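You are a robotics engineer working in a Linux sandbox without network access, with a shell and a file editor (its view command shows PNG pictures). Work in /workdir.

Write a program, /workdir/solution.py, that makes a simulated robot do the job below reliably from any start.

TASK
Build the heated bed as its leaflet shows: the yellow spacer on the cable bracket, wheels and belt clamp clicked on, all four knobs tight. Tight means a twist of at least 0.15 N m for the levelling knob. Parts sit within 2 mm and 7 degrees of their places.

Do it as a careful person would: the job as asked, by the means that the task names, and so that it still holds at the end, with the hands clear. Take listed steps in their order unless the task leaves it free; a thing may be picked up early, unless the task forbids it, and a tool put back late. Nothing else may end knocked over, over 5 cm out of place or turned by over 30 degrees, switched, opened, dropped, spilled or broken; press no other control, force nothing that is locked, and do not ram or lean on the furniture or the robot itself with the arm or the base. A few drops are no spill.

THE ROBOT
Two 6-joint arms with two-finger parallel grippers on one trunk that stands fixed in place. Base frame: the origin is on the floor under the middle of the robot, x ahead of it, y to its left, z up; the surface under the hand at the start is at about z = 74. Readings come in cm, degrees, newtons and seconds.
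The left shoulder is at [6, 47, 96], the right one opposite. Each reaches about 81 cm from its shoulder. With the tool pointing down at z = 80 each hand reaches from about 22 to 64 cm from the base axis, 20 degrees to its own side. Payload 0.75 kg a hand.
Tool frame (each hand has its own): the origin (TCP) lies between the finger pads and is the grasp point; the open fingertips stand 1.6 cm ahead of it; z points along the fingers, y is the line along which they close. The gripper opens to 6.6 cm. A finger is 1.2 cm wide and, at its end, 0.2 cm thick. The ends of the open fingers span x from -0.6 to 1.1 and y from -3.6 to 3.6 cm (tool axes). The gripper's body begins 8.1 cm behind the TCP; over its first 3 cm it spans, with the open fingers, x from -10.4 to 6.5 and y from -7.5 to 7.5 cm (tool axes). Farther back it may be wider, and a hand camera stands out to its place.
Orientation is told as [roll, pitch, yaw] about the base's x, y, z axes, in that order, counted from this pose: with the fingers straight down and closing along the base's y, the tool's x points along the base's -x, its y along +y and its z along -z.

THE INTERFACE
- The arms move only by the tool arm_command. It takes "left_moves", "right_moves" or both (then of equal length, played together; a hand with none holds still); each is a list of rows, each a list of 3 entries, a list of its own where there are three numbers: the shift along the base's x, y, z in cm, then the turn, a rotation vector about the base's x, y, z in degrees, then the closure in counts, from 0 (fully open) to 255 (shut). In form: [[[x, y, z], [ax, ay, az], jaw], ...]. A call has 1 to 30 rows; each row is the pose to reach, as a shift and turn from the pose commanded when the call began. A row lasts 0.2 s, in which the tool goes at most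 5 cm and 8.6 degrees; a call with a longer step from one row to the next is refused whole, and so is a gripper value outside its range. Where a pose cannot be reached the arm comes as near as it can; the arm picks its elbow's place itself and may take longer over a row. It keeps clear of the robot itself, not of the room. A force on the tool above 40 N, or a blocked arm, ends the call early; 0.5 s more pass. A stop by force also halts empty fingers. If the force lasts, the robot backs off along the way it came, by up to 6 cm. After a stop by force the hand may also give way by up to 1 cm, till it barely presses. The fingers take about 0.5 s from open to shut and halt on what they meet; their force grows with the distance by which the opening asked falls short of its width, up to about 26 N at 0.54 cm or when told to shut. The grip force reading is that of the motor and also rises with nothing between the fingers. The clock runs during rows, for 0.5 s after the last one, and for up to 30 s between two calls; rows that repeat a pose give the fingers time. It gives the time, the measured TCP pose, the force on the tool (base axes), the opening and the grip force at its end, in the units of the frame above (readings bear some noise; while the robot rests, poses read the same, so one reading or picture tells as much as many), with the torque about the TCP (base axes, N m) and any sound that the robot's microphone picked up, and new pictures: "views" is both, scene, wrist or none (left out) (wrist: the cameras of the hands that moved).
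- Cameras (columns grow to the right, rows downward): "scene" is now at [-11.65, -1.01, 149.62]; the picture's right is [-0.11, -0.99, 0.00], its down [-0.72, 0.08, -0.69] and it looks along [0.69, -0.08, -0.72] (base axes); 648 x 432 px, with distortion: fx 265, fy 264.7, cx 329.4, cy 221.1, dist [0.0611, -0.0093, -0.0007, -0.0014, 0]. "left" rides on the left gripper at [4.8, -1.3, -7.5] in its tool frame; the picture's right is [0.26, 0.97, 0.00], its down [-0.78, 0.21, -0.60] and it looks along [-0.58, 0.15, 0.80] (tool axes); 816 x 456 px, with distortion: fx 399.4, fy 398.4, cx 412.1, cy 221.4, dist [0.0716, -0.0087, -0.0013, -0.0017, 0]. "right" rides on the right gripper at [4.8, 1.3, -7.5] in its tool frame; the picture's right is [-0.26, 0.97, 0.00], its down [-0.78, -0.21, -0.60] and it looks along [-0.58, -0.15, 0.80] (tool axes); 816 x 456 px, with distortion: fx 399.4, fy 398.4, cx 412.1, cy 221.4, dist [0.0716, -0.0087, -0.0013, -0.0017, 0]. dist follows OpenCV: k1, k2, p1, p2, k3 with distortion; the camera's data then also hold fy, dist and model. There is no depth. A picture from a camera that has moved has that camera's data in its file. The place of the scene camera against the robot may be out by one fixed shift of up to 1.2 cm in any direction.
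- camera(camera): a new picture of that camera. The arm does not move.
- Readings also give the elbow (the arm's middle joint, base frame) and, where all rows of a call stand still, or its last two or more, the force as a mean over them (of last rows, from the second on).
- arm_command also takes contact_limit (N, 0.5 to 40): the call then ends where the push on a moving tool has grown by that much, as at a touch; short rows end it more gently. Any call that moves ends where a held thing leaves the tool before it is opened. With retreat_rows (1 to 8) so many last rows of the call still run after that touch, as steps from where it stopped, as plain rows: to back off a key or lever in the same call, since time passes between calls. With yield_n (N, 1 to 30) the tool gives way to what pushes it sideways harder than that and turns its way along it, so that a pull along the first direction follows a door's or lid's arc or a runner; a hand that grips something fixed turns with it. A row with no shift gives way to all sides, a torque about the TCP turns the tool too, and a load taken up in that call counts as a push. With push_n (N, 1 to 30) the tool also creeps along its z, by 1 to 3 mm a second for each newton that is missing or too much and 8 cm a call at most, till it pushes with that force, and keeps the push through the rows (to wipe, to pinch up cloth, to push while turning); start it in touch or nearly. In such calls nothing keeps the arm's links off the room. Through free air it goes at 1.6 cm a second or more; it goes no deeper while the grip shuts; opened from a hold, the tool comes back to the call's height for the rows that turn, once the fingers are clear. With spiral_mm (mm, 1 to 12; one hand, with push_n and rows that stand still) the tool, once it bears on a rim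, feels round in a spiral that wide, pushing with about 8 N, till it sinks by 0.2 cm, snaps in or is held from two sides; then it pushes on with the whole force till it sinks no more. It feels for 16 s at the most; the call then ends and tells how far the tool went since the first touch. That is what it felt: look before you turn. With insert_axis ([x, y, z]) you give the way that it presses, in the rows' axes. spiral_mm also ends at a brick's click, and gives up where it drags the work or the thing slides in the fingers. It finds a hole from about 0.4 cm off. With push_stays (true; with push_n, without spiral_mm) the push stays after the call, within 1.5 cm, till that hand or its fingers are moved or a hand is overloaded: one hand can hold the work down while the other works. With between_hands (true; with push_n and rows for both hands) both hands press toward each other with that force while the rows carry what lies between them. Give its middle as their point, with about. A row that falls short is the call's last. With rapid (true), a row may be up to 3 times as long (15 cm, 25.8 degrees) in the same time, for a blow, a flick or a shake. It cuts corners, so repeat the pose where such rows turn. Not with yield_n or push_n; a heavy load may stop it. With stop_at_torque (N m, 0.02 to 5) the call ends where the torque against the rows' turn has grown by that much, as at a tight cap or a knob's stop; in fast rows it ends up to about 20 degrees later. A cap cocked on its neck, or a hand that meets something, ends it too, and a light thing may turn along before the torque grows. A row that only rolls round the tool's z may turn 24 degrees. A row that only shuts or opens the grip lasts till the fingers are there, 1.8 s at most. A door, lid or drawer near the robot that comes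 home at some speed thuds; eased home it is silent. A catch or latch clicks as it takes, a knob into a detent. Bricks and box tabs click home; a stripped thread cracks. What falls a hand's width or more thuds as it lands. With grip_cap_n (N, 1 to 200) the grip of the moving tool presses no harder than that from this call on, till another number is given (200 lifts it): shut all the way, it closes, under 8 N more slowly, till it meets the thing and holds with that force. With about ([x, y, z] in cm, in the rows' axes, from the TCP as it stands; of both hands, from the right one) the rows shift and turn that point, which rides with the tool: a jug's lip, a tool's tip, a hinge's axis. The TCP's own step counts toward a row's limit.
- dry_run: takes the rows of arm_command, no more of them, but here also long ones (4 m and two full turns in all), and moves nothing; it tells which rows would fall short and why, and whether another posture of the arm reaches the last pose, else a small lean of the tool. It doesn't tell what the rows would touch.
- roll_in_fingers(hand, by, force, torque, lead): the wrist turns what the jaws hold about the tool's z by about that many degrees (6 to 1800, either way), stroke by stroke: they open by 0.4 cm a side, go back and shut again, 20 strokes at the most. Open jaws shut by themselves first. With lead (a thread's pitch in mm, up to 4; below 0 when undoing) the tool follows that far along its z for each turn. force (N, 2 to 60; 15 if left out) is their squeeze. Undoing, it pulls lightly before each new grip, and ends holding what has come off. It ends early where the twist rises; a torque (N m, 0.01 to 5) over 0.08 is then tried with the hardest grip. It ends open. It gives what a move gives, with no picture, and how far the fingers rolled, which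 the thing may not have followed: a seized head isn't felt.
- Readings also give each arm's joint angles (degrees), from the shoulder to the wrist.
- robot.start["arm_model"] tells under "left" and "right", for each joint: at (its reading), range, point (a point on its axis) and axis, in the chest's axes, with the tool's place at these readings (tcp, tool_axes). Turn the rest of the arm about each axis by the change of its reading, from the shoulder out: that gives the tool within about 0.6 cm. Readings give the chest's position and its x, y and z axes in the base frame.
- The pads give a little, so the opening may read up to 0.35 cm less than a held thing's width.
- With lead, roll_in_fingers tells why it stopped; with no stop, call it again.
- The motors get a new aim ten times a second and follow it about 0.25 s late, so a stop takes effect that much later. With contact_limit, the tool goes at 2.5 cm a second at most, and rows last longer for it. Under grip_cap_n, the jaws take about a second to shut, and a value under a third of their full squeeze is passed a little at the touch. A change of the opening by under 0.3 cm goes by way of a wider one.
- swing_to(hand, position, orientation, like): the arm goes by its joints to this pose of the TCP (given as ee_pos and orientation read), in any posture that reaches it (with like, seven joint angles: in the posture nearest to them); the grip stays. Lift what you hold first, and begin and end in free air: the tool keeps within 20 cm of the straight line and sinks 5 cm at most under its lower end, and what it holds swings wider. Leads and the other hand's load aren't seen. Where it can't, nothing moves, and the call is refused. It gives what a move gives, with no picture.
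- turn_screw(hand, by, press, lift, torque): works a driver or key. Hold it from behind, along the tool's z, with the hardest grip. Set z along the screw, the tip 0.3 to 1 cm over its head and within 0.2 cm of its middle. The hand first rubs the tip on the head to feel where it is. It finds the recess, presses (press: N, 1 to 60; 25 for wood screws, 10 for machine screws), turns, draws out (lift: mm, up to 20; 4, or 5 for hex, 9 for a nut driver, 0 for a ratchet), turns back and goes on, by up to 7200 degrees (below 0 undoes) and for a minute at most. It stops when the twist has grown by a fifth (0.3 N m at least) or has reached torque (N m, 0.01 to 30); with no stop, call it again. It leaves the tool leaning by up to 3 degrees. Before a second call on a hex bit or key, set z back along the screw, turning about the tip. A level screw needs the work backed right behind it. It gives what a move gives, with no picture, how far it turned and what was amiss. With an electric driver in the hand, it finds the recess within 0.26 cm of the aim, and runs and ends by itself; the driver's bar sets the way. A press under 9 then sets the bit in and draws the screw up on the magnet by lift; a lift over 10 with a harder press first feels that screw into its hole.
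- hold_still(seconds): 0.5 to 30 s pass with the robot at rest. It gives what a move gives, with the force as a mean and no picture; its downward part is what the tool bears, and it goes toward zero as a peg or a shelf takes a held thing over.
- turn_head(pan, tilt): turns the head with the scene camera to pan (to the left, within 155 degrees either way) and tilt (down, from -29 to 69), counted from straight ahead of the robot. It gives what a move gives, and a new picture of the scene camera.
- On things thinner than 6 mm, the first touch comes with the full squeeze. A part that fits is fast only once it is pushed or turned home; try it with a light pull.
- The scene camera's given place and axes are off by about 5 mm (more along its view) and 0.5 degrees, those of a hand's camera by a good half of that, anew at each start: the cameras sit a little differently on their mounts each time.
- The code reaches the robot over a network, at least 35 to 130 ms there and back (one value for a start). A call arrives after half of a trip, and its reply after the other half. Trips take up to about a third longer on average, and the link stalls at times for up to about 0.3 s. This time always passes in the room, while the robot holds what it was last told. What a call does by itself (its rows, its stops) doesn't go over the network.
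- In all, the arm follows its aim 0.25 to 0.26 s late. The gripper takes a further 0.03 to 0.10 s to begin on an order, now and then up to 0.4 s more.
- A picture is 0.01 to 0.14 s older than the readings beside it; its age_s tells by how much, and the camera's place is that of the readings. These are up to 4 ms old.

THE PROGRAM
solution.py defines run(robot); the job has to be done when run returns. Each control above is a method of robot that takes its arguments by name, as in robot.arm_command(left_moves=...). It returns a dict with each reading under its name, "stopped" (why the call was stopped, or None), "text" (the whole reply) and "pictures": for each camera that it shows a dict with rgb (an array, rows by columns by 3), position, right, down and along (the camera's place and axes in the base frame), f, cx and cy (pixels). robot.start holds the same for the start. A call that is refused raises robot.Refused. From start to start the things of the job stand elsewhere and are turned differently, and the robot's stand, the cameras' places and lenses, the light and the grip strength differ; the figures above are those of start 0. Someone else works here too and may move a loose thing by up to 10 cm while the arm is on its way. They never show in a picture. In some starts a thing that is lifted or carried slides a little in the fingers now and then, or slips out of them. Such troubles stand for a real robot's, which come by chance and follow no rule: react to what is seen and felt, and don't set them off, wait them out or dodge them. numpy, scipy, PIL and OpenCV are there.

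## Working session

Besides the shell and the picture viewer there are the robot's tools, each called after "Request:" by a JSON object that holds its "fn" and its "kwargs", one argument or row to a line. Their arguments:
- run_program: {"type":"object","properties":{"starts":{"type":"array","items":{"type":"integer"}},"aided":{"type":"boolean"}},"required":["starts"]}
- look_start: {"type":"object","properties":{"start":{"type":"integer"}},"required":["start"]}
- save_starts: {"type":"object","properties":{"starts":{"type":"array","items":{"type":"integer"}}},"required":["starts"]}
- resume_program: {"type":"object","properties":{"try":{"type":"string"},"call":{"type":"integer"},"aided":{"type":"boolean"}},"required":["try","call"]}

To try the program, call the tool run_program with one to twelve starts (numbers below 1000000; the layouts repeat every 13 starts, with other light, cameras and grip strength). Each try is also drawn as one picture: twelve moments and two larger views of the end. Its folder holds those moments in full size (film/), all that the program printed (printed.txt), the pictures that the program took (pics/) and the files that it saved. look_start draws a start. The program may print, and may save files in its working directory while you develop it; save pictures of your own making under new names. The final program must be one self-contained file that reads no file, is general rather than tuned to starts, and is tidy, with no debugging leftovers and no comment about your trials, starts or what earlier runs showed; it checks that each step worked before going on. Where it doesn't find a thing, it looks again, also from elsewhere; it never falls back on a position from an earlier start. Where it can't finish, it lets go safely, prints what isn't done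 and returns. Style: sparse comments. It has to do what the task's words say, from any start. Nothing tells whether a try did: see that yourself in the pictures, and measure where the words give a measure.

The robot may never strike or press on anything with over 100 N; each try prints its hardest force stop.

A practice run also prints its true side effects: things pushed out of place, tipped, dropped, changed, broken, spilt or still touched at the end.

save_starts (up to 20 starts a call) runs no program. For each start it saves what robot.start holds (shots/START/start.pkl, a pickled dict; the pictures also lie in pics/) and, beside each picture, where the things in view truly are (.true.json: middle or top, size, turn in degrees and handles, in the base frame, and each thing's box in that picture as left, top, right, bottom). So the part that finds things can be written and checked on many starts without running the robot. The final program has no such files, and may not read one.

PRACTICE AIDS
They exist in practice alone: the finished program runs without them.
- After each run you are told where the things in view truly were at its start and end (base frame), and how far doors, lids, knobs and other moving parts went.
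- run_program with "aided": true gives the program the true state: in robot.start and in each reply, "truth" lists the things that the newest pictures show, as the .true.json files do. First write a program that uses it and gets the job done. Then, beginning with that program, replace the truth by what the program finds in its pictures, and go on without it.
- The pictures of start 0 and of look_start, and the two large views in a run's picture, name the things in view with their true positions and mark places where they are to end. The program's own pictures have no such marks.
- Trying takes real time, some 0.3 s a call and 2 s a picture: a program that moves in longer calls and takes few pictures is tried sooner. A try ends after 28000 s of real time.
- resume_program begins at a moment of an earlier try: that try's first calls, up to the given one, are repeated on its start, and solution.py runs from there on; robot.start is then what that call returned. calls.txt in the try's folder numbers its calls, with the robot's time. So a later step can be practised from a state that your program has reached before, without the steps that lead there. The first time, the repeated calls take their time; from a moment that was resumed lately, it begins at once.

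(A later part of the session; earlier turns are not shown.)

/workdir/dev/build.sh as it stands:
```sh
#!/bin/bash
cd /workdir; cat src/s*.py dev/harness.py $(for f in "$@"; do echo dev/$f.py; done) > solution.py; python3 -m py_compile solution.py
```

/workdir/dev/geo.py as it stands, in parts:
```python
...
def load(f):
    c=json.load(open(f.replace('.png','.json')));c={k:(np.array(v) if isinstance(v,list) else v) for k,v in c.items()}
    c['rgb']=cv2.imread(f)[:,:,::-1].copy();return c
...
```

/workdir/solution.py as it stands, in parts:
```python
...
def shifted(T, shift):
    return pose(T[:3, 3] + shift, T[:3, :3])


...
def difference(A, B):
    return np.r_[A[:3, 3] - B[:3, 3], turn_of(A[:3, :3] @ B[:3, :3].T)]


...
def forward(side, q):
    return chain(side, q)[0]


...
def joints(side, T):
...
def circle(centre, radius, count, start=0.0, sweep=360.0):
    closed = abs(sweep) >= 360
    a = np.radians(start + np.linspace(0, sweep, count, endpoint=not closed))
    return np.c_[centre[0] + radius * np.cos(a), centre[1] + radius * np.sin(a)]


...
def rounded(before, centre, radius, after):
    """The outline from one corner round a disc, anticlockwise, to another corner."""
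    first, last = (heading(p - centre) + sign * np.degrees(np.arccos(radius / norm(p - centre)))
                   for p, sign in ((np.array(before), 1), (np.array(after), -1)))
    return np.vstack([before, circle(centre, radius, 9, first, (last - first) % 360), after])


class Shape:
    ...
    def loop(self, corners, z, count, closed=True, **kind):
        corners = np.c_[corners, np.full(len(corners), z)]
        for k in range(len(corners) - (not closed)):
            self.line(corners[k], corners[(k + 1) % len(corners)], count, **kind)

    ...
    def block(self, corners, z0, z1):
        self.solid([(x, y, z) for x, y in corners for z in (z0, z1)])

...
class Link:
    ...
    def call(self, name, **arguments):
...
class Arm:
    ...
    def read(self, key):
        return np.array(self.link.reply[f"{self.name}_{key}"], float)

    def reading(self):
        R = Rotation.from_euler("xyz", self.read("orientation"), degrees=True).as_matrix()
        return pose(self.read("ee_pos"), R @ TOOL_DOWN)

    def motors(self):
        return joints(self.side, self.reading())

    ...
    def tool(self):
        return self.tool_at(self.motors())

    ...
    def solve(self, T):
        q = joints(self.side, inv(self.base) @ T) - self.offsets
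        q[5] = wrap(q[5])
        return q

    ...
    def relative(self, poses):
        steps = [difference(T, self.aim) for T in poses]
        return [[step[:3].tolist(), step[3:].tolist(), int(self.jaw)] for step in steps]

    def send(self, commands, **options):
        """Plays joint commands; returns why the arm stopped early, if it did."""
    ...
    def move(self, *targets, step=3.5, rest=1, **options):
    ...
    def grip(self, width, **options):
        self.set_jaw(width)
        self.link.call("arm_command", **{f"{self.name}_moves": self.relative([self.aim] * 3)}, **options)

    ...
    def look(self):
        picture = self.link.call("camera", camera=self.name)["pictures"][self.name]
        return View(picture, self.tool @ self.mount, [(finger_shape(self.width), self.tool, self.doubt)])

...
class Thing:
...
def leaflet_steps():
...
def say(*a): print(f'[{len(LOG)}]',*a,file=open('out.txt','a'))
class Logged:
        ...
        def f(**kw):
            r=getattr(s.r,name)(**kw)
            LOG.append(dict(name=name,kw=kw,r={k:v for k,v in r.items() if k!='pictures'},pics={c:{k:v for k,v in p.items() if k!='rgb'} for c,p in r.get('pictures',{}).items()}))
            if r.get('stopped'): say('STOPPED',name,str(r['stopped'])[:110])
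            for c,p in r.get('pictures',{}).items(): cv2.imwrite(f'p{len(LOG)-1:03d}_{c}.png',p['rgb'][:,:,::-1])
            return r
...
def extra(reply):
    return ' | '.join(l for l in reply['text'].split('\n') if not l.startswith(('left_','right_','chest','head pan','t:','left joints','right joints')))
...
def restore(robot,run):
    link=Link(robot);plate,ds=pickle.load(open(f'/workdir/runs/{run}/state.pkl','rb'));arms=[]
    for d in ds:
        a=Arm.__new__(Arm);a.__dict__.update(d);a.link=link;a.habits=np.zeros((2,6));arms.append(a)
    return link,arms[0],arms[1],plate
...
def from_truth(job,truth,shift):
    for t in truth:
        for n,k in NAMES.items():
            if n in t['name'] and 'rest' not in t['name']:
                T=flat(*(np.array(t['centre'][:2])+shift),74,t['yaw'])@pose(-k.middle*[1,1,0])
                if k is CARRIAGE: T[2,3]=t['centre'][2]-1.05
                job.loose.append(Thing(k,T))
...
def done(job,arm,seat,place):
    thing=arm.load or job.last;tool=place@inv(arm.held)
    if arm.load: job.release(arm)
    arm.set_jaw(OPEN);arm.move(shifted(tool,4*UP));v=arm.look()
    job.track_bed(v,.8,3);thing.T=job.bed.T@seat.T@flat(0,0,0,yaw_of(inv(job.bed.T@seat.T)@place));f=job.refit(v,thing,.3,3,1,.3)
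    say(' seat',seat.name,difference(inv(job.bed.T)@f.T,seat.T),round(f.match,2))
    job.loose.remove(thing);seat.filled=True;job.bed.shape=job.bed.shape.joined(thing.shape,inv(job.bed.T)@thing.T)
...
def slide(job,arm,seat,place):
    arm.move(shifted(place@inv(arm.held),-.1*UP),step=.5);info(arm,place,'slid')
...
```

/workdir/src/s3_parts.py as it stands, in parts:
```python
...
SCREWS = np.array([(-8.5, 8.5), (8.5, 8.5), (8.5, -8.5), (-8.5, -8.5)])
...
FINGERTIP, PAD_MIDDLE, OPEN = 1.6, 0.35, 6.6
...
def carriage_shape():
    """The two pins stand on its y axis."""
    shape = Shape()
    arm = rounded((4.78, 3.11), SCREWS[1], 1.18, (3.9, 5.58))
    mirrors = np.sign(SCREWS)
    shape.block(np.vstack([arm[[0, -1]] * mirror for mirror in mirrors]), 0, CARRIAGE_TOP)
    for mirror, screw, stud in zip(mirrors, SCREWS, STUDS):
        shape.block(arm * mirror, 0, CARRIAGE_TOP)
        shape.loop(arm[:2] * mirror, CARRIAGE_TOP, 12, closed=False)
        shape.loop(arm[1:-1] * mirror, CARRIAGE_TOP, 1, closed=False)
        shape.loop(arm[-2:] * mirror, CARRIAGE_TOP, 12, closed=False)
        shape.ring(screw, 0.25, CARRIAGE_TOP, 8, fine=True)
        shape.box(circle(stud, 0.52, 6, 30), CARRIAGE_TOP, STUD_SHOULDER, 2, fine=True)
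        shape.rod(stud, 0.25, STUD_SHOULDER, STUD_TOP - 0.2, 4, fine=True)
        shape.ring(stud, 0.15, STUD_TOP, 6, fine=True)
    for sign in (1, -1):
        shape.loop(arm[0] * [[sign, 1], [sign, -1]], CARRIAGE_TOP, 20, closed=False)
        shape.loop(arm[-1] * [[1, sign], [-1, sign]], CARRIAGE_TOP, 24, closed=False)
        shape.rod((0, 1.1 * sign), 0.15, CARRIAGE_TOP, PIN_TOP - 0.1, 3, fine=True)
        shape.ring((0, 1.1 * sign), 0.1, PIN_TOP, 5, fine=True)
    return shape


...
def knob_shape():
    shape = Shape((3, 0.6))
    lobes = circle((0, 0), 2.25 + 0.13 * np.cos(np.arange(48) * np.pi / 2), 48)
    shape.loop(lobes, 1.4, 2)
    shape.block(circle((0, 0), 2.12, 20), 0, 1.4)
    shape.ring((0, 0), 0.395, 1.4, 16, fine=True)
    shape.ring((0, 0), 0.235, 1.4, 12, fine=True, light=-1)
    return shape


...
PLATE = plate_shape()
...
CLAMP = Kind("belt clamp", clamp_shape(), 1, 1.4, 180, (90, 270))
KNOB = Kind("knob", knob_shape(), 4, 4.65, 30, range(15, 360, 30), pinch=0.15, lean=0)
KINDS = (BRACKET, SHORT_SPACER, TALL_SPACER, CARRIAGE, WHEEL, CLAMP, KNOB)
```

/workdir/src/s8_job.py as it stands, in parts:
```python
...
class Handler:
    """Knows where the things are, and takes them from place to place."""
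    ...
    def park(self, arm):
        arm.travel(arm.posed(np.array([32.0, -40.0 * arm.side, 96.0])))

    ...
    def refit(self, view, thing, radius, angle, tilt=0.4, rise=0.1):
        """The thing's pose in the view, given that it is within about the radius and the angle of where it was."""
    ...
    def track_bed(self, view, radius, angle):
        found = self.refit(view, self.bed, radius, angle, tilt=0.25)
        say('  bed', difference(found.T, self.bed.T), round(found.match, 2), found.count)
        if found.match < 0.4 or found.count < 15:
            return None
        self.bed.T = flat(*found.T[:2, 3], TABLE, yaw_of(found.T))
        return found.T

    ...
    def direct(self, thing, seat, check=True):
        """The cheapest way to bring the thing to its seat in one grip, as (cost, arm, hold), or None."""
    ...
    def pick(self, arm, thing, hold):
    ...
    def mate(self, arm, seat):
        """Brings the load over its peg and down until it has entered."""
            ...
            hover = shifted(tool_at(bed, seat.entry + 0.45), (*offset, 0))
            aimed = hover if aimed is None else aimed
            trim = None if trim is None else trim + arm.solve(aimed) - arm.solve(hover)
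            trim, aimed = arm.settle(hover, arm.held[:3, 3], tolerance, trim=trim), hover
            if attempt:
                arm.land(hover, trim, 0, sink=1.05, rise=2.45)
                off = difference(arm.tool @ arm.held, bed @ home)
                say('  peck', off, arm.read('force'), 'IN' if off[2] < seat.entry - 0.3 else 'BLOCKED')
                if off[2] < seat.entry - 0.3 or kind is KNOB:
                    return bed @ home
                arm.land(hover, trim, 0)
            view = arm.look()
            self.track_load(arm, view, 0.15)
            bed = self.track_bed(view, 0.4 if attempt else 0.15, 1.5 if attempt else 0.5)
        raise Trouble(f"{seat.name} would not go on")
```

View /workdir/pics/a.png

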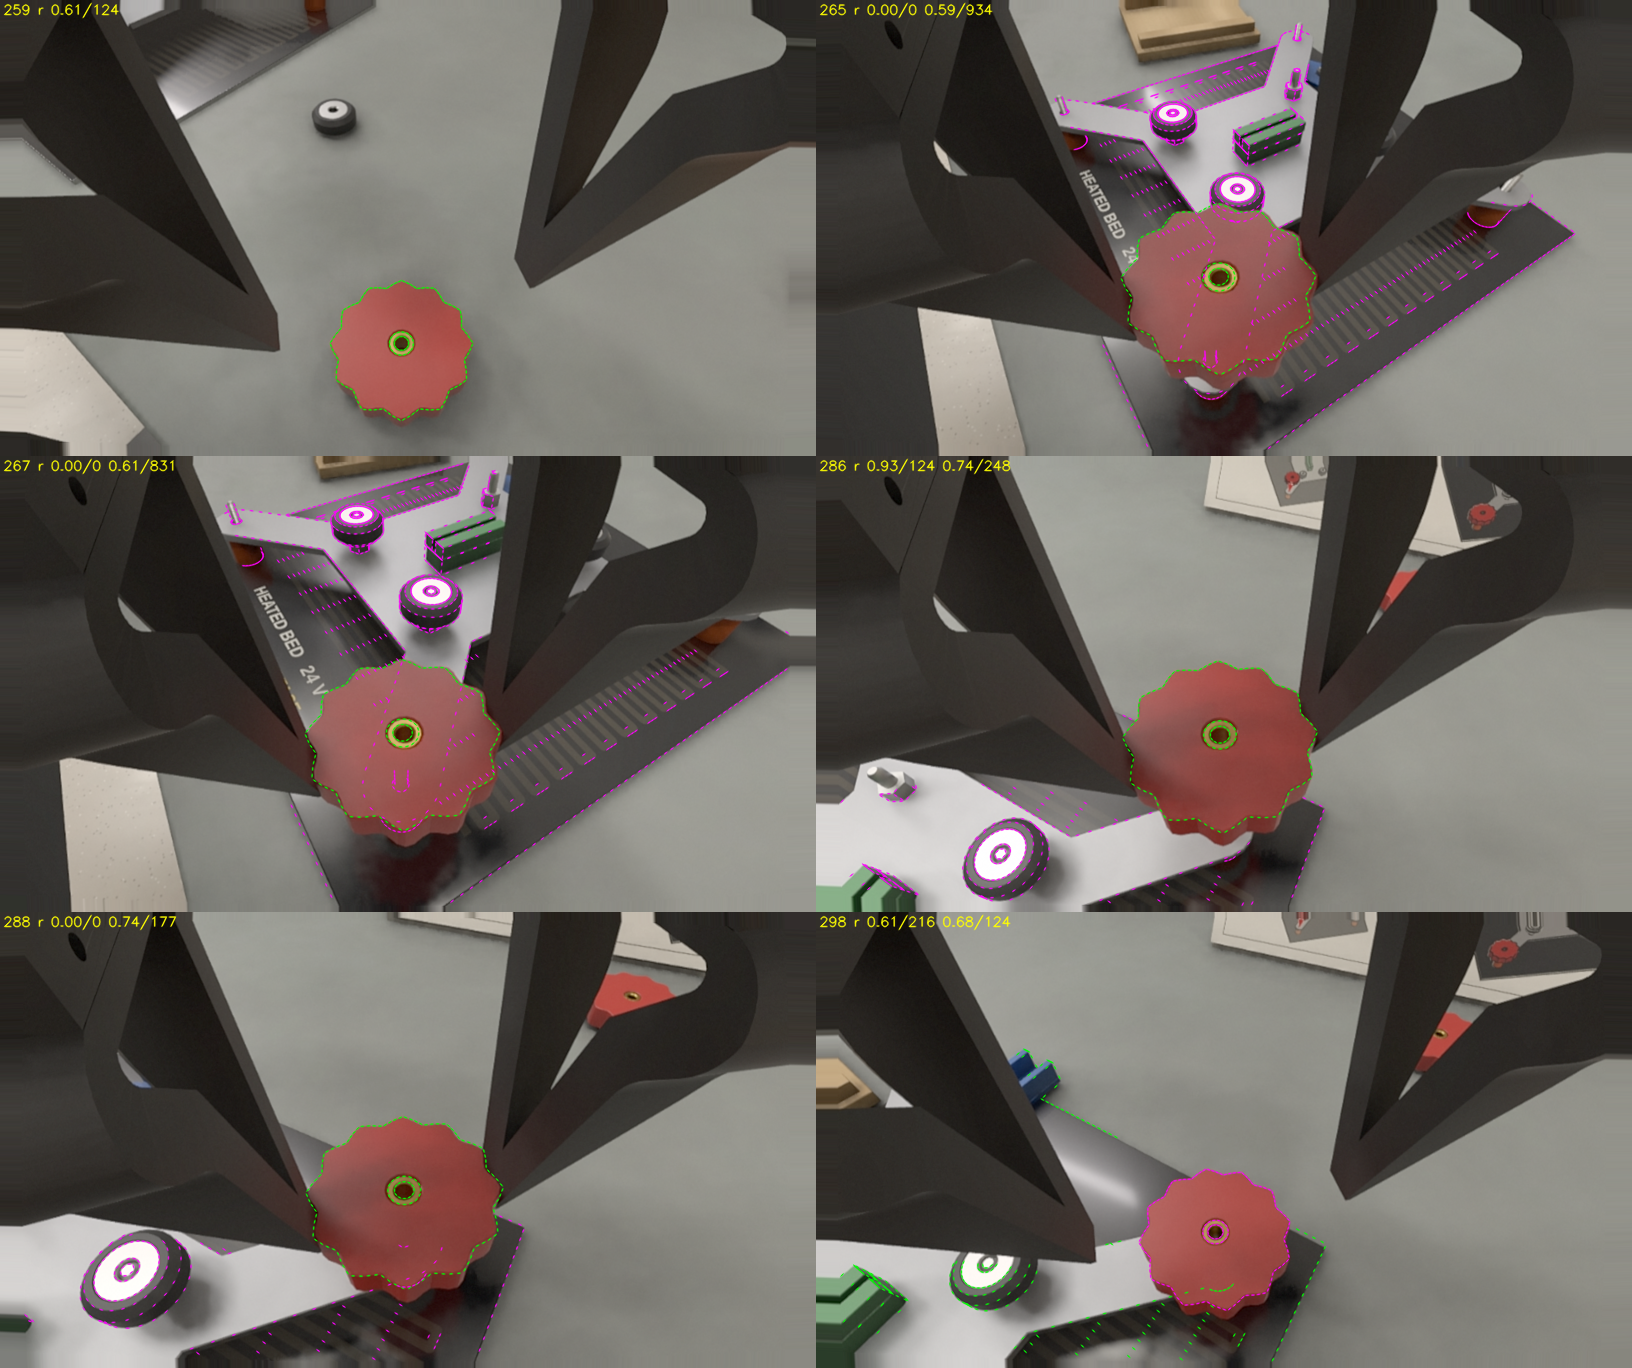

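```bash
cd /workdir; python3 - <<'E'
import re
p='src/s3_parts.py';s=open(p).read()
s=s.replace('''    shape.loop(lobes, 1.4, 2)
    shape.block(circle((0, 0), 2.12, 20), 0, 1.4)
''','''    shape.loop(lobes, 1.4, 2)
    shape.loop(lobes, 0, 1)
    for first in (0, 4):
        shape.block(lobes[(np.arange(48) + 1 - first) % 8 < 3], 0, 1.4)
''')
s=s.replace('rounded((4.78, 3.11), SCREWS[1], 1.18, (3.9, 5.58))','rounded((4.798, 3.104), SCREWS[1], 1.196, (3.893, 5.598))')
s=s.replace('pinch=0.15, lean=0)','pinch=0.05, lean=0)')
open(p,'w').write(s)
E
cat > dev/e11.py <<'E'
def roll(arm,q,by,step,**opt):
    n=int(np.ceil(abs(by)/step));qs=[q+np.array([0,0,0,0,0,arm.side*by*(k+1)/n]) for k in range(n)];poses=[forward(arm.side,x) for x in qs]
    r=arm.link.call('arm_command',**{f'{arm.name}_moves':arm.relative(poses)},**opt);arm.aim=poses[-1]
    if r['stopped']: arm.aim=arm.reading()
    return qs[-1],r['stopped']
def screw(job,arm,seat,place):
    def inf(tag): say('  ',tag,'tool',arm.tool[:3,3]-place[:3,3],'j5',round(arm.motors()[5],1),'lag',round(arm.motors()[5]-q[5],2),arm.read('force'),arm.read('wrist_torque'),arm.width,extra(arm.link.reply))
    say('held',arm.held[:3,3]);q=joints(arm.side,arm.aim);inf('pecked')
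    slide(job,arm,seat,place);q=joints(arm.side,arm.aim);job.last=arm.load;arm.load=None;total=0
    for stroke in range(14):
        while q[5]*arm.side<110:
            q0=arm.motors()[5];q,st=roll(arm,q,90 if q[5]*arm.side<55 else 30,10,stop_at_torque=0.1);total+=arm.side*(arm.motors()[5]-q0);inf(f'turned {total:.0f}')
            if st: break
        if st: break
        arm.grip(5.6);q,_=roll(arm,q,-270,23);inf('back')
        v=arm.look();job.last.T=place;job.track_bed(v,.5,2);f=job.refit(v,job.last,.4,15,1,.3);say('  knob',difference(f.T,job.bed.T@seat.T),round(f.match,2))
        arm.grip(0);inf('shut')
    q[5]=arm.motors()[5];arm.send([q]*3);inf('relaxed')
    for k in range(14):
        q,_=roll(arm,q,3,3);inf('step')
        if abs(arm.read('wrist_torque')[2])>(0.42 if seat.name=='knob 3' else .3): break
    q[5]=arm.motors()[5];arm.send([q]*3);inf('relaxed')
    if seat.name=='knob 2':
        arm.move(shifted(arm.tool,[-2,7,0]),step=.7);inf('dragged')
    arm.grip(OPEN);inf('open')
def main(robot):
    link,L,R,plate=restore(robot,'009_start0')
    job=Handler.__new__(Handler);job.link=link;job.arms=(L,R);L.load=R.load=None;job.bed=Thing(None,plate,PLATE);job.loose=[];job.active=None
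    from_truth(job,json.load(open('/workdir/shots/0/pics/000_scene.true.json'))['things'],[.45,-.05]);job.steps=leaflet_steps()
    for seats,finish in zip(job.steps,(slide,slide,slide,None,None,screw)):
      while finish and any(not s.filled for s in seats):
        if job.active: job.park(job.active)
        plans=[(job.direct(t,seat),t,seat) for seat in seats if not seat.filled for t in job.loose if t.kind is seat.kind];plans=[p for p in plans if p[0]]
        if not plans: say('no plan',[s.name for s in seats if not s.filled]);break
        (cost,arm,hold),thing,seat=min(plans,key=lambda p:p[0][0]);say(seat.name,arm.name,cost,thing.T[:3,3],arm.solve(thing.T@hold))
        job.pick(arm,thing,hold)
        place=job.mate(arm,seat)
        finish(job,arm,seat,place);done(job,arm,seat,place)
E
sed -i 's/ or kind is KNOB:/:/' src/s8_job.py; sed -i 's/if off\[2\] < seat.entry - 0.3:/if off[2] < seat.entry - 0.3:/' src/s8_job.py; dev/build.sh e4 h2 e10 e11; grep -n "entry - 0.3" solution.py
```

```text
1222:                say('  peck', off, arm.read('force'), 'IN' if off[2] < seat.entry - 0.3 else 'BLOCKED')
1223:                if off[2] < seat.entry - 0.3:
```

Request:
{"fn": "resume_program", "kwargs": {
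  "try": "009_start0",
  "call": 36
}}

```text
start 0: the program ran to its end; ended at 683 s after 323 calls; force stops 0; side effects: none; picture: runs/020_start0/film.png
truly, at the start (base frame, cm): heated bed plate middle [36.0, 4.5, 75.8], turned -91.0 degrees; cable bracket middle [53.1, 14.9, 74.7], turned -87.0 degrees; short bed spacer middle [57.4, 9.3, 74.7], turned -109.0 degrees; tall bed spacer middle [60.5, -21.3, 74.9], turned -31.0 degrees; tall bed spacer middle [52.4, 4.3, 74.9], turned 23.0 degrees; tall bed spacer middle [47.5, -18.6, 74.9], turned -135.0 degrees; bed carriage middle [44.9, 32.7, 76.2], turned -95.0 degrees; rail wheel middle [43.4, -12.3, 74.5], turned -124.0 degrees; rail wheel middle [34.3, -12.8, 74.5], turned 86.0 degrees; rail wheel middle [49.9, -24.7, 74.5], turned -108.0 degrees; rail wheel middle [43.2, -26.3, 74.5], turned -156.0 degrees; belt clamp middle [54.5, -28.5, 74.7], turned -38.0 degrees; levelling knob middle [26.0, -23.7, 74.7], turned -173.0 degrees; levelling knob middle [24.5, -33.2, 74.7], turned 155.0 degrees; levelling knob middle [60.3, -7.2, 74.7], turned 77.0 degrees; levelling knob middle [37.8, -37.1, 74.7], turned -100.0 degrees
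truly, at the end (base frame, cm): heated bed plate middle [37.5, 2.8, 75.8], turned -104.0 degrees; cable bracket middle [49.3, 7.2, 75.0], turned -104.0 degrees; bed carriage middle [37.5, 2.8, 77.1], turned -104.0 degrees; rail wheel middle [43.4, -12.3, 74.5], turned -124.0 degrees; rail wheel middle [34.3, -12.8, 74.5], turned 86.0 degrees; rail wheel middle [49.9, -24.7, 74.5], turned -108.0 degrees; rail wheel middle [43.2, -26.3, 74.5], turned -156.0 degrees; belt clamp middle [54.5, -28.5, 74.7], turned -38.0 degrees; levelling knob middle [27.2, -3.4, 77.5], turned 165.0 degrees; levelling knob middle [24.5, -33.2, 74.7], turned 155.0 degrees; levelling knob middle [60.3, -7.2, 74.7], turned 77.0 degrees; levelling knob middle [44.7, -2.3, 75.0], turned 179.0 degrees; green lead middle [32.4, 49.0, 74.3]; green plug middle [43.3, 46.6, 74.5], turned -90.0 degrees; green plug middle [43.3, 51.4, 74.5], turned -90.0 degrees; carriage rest middle [39.2, 24.1, 74.9], turned -102.0 degrees
```

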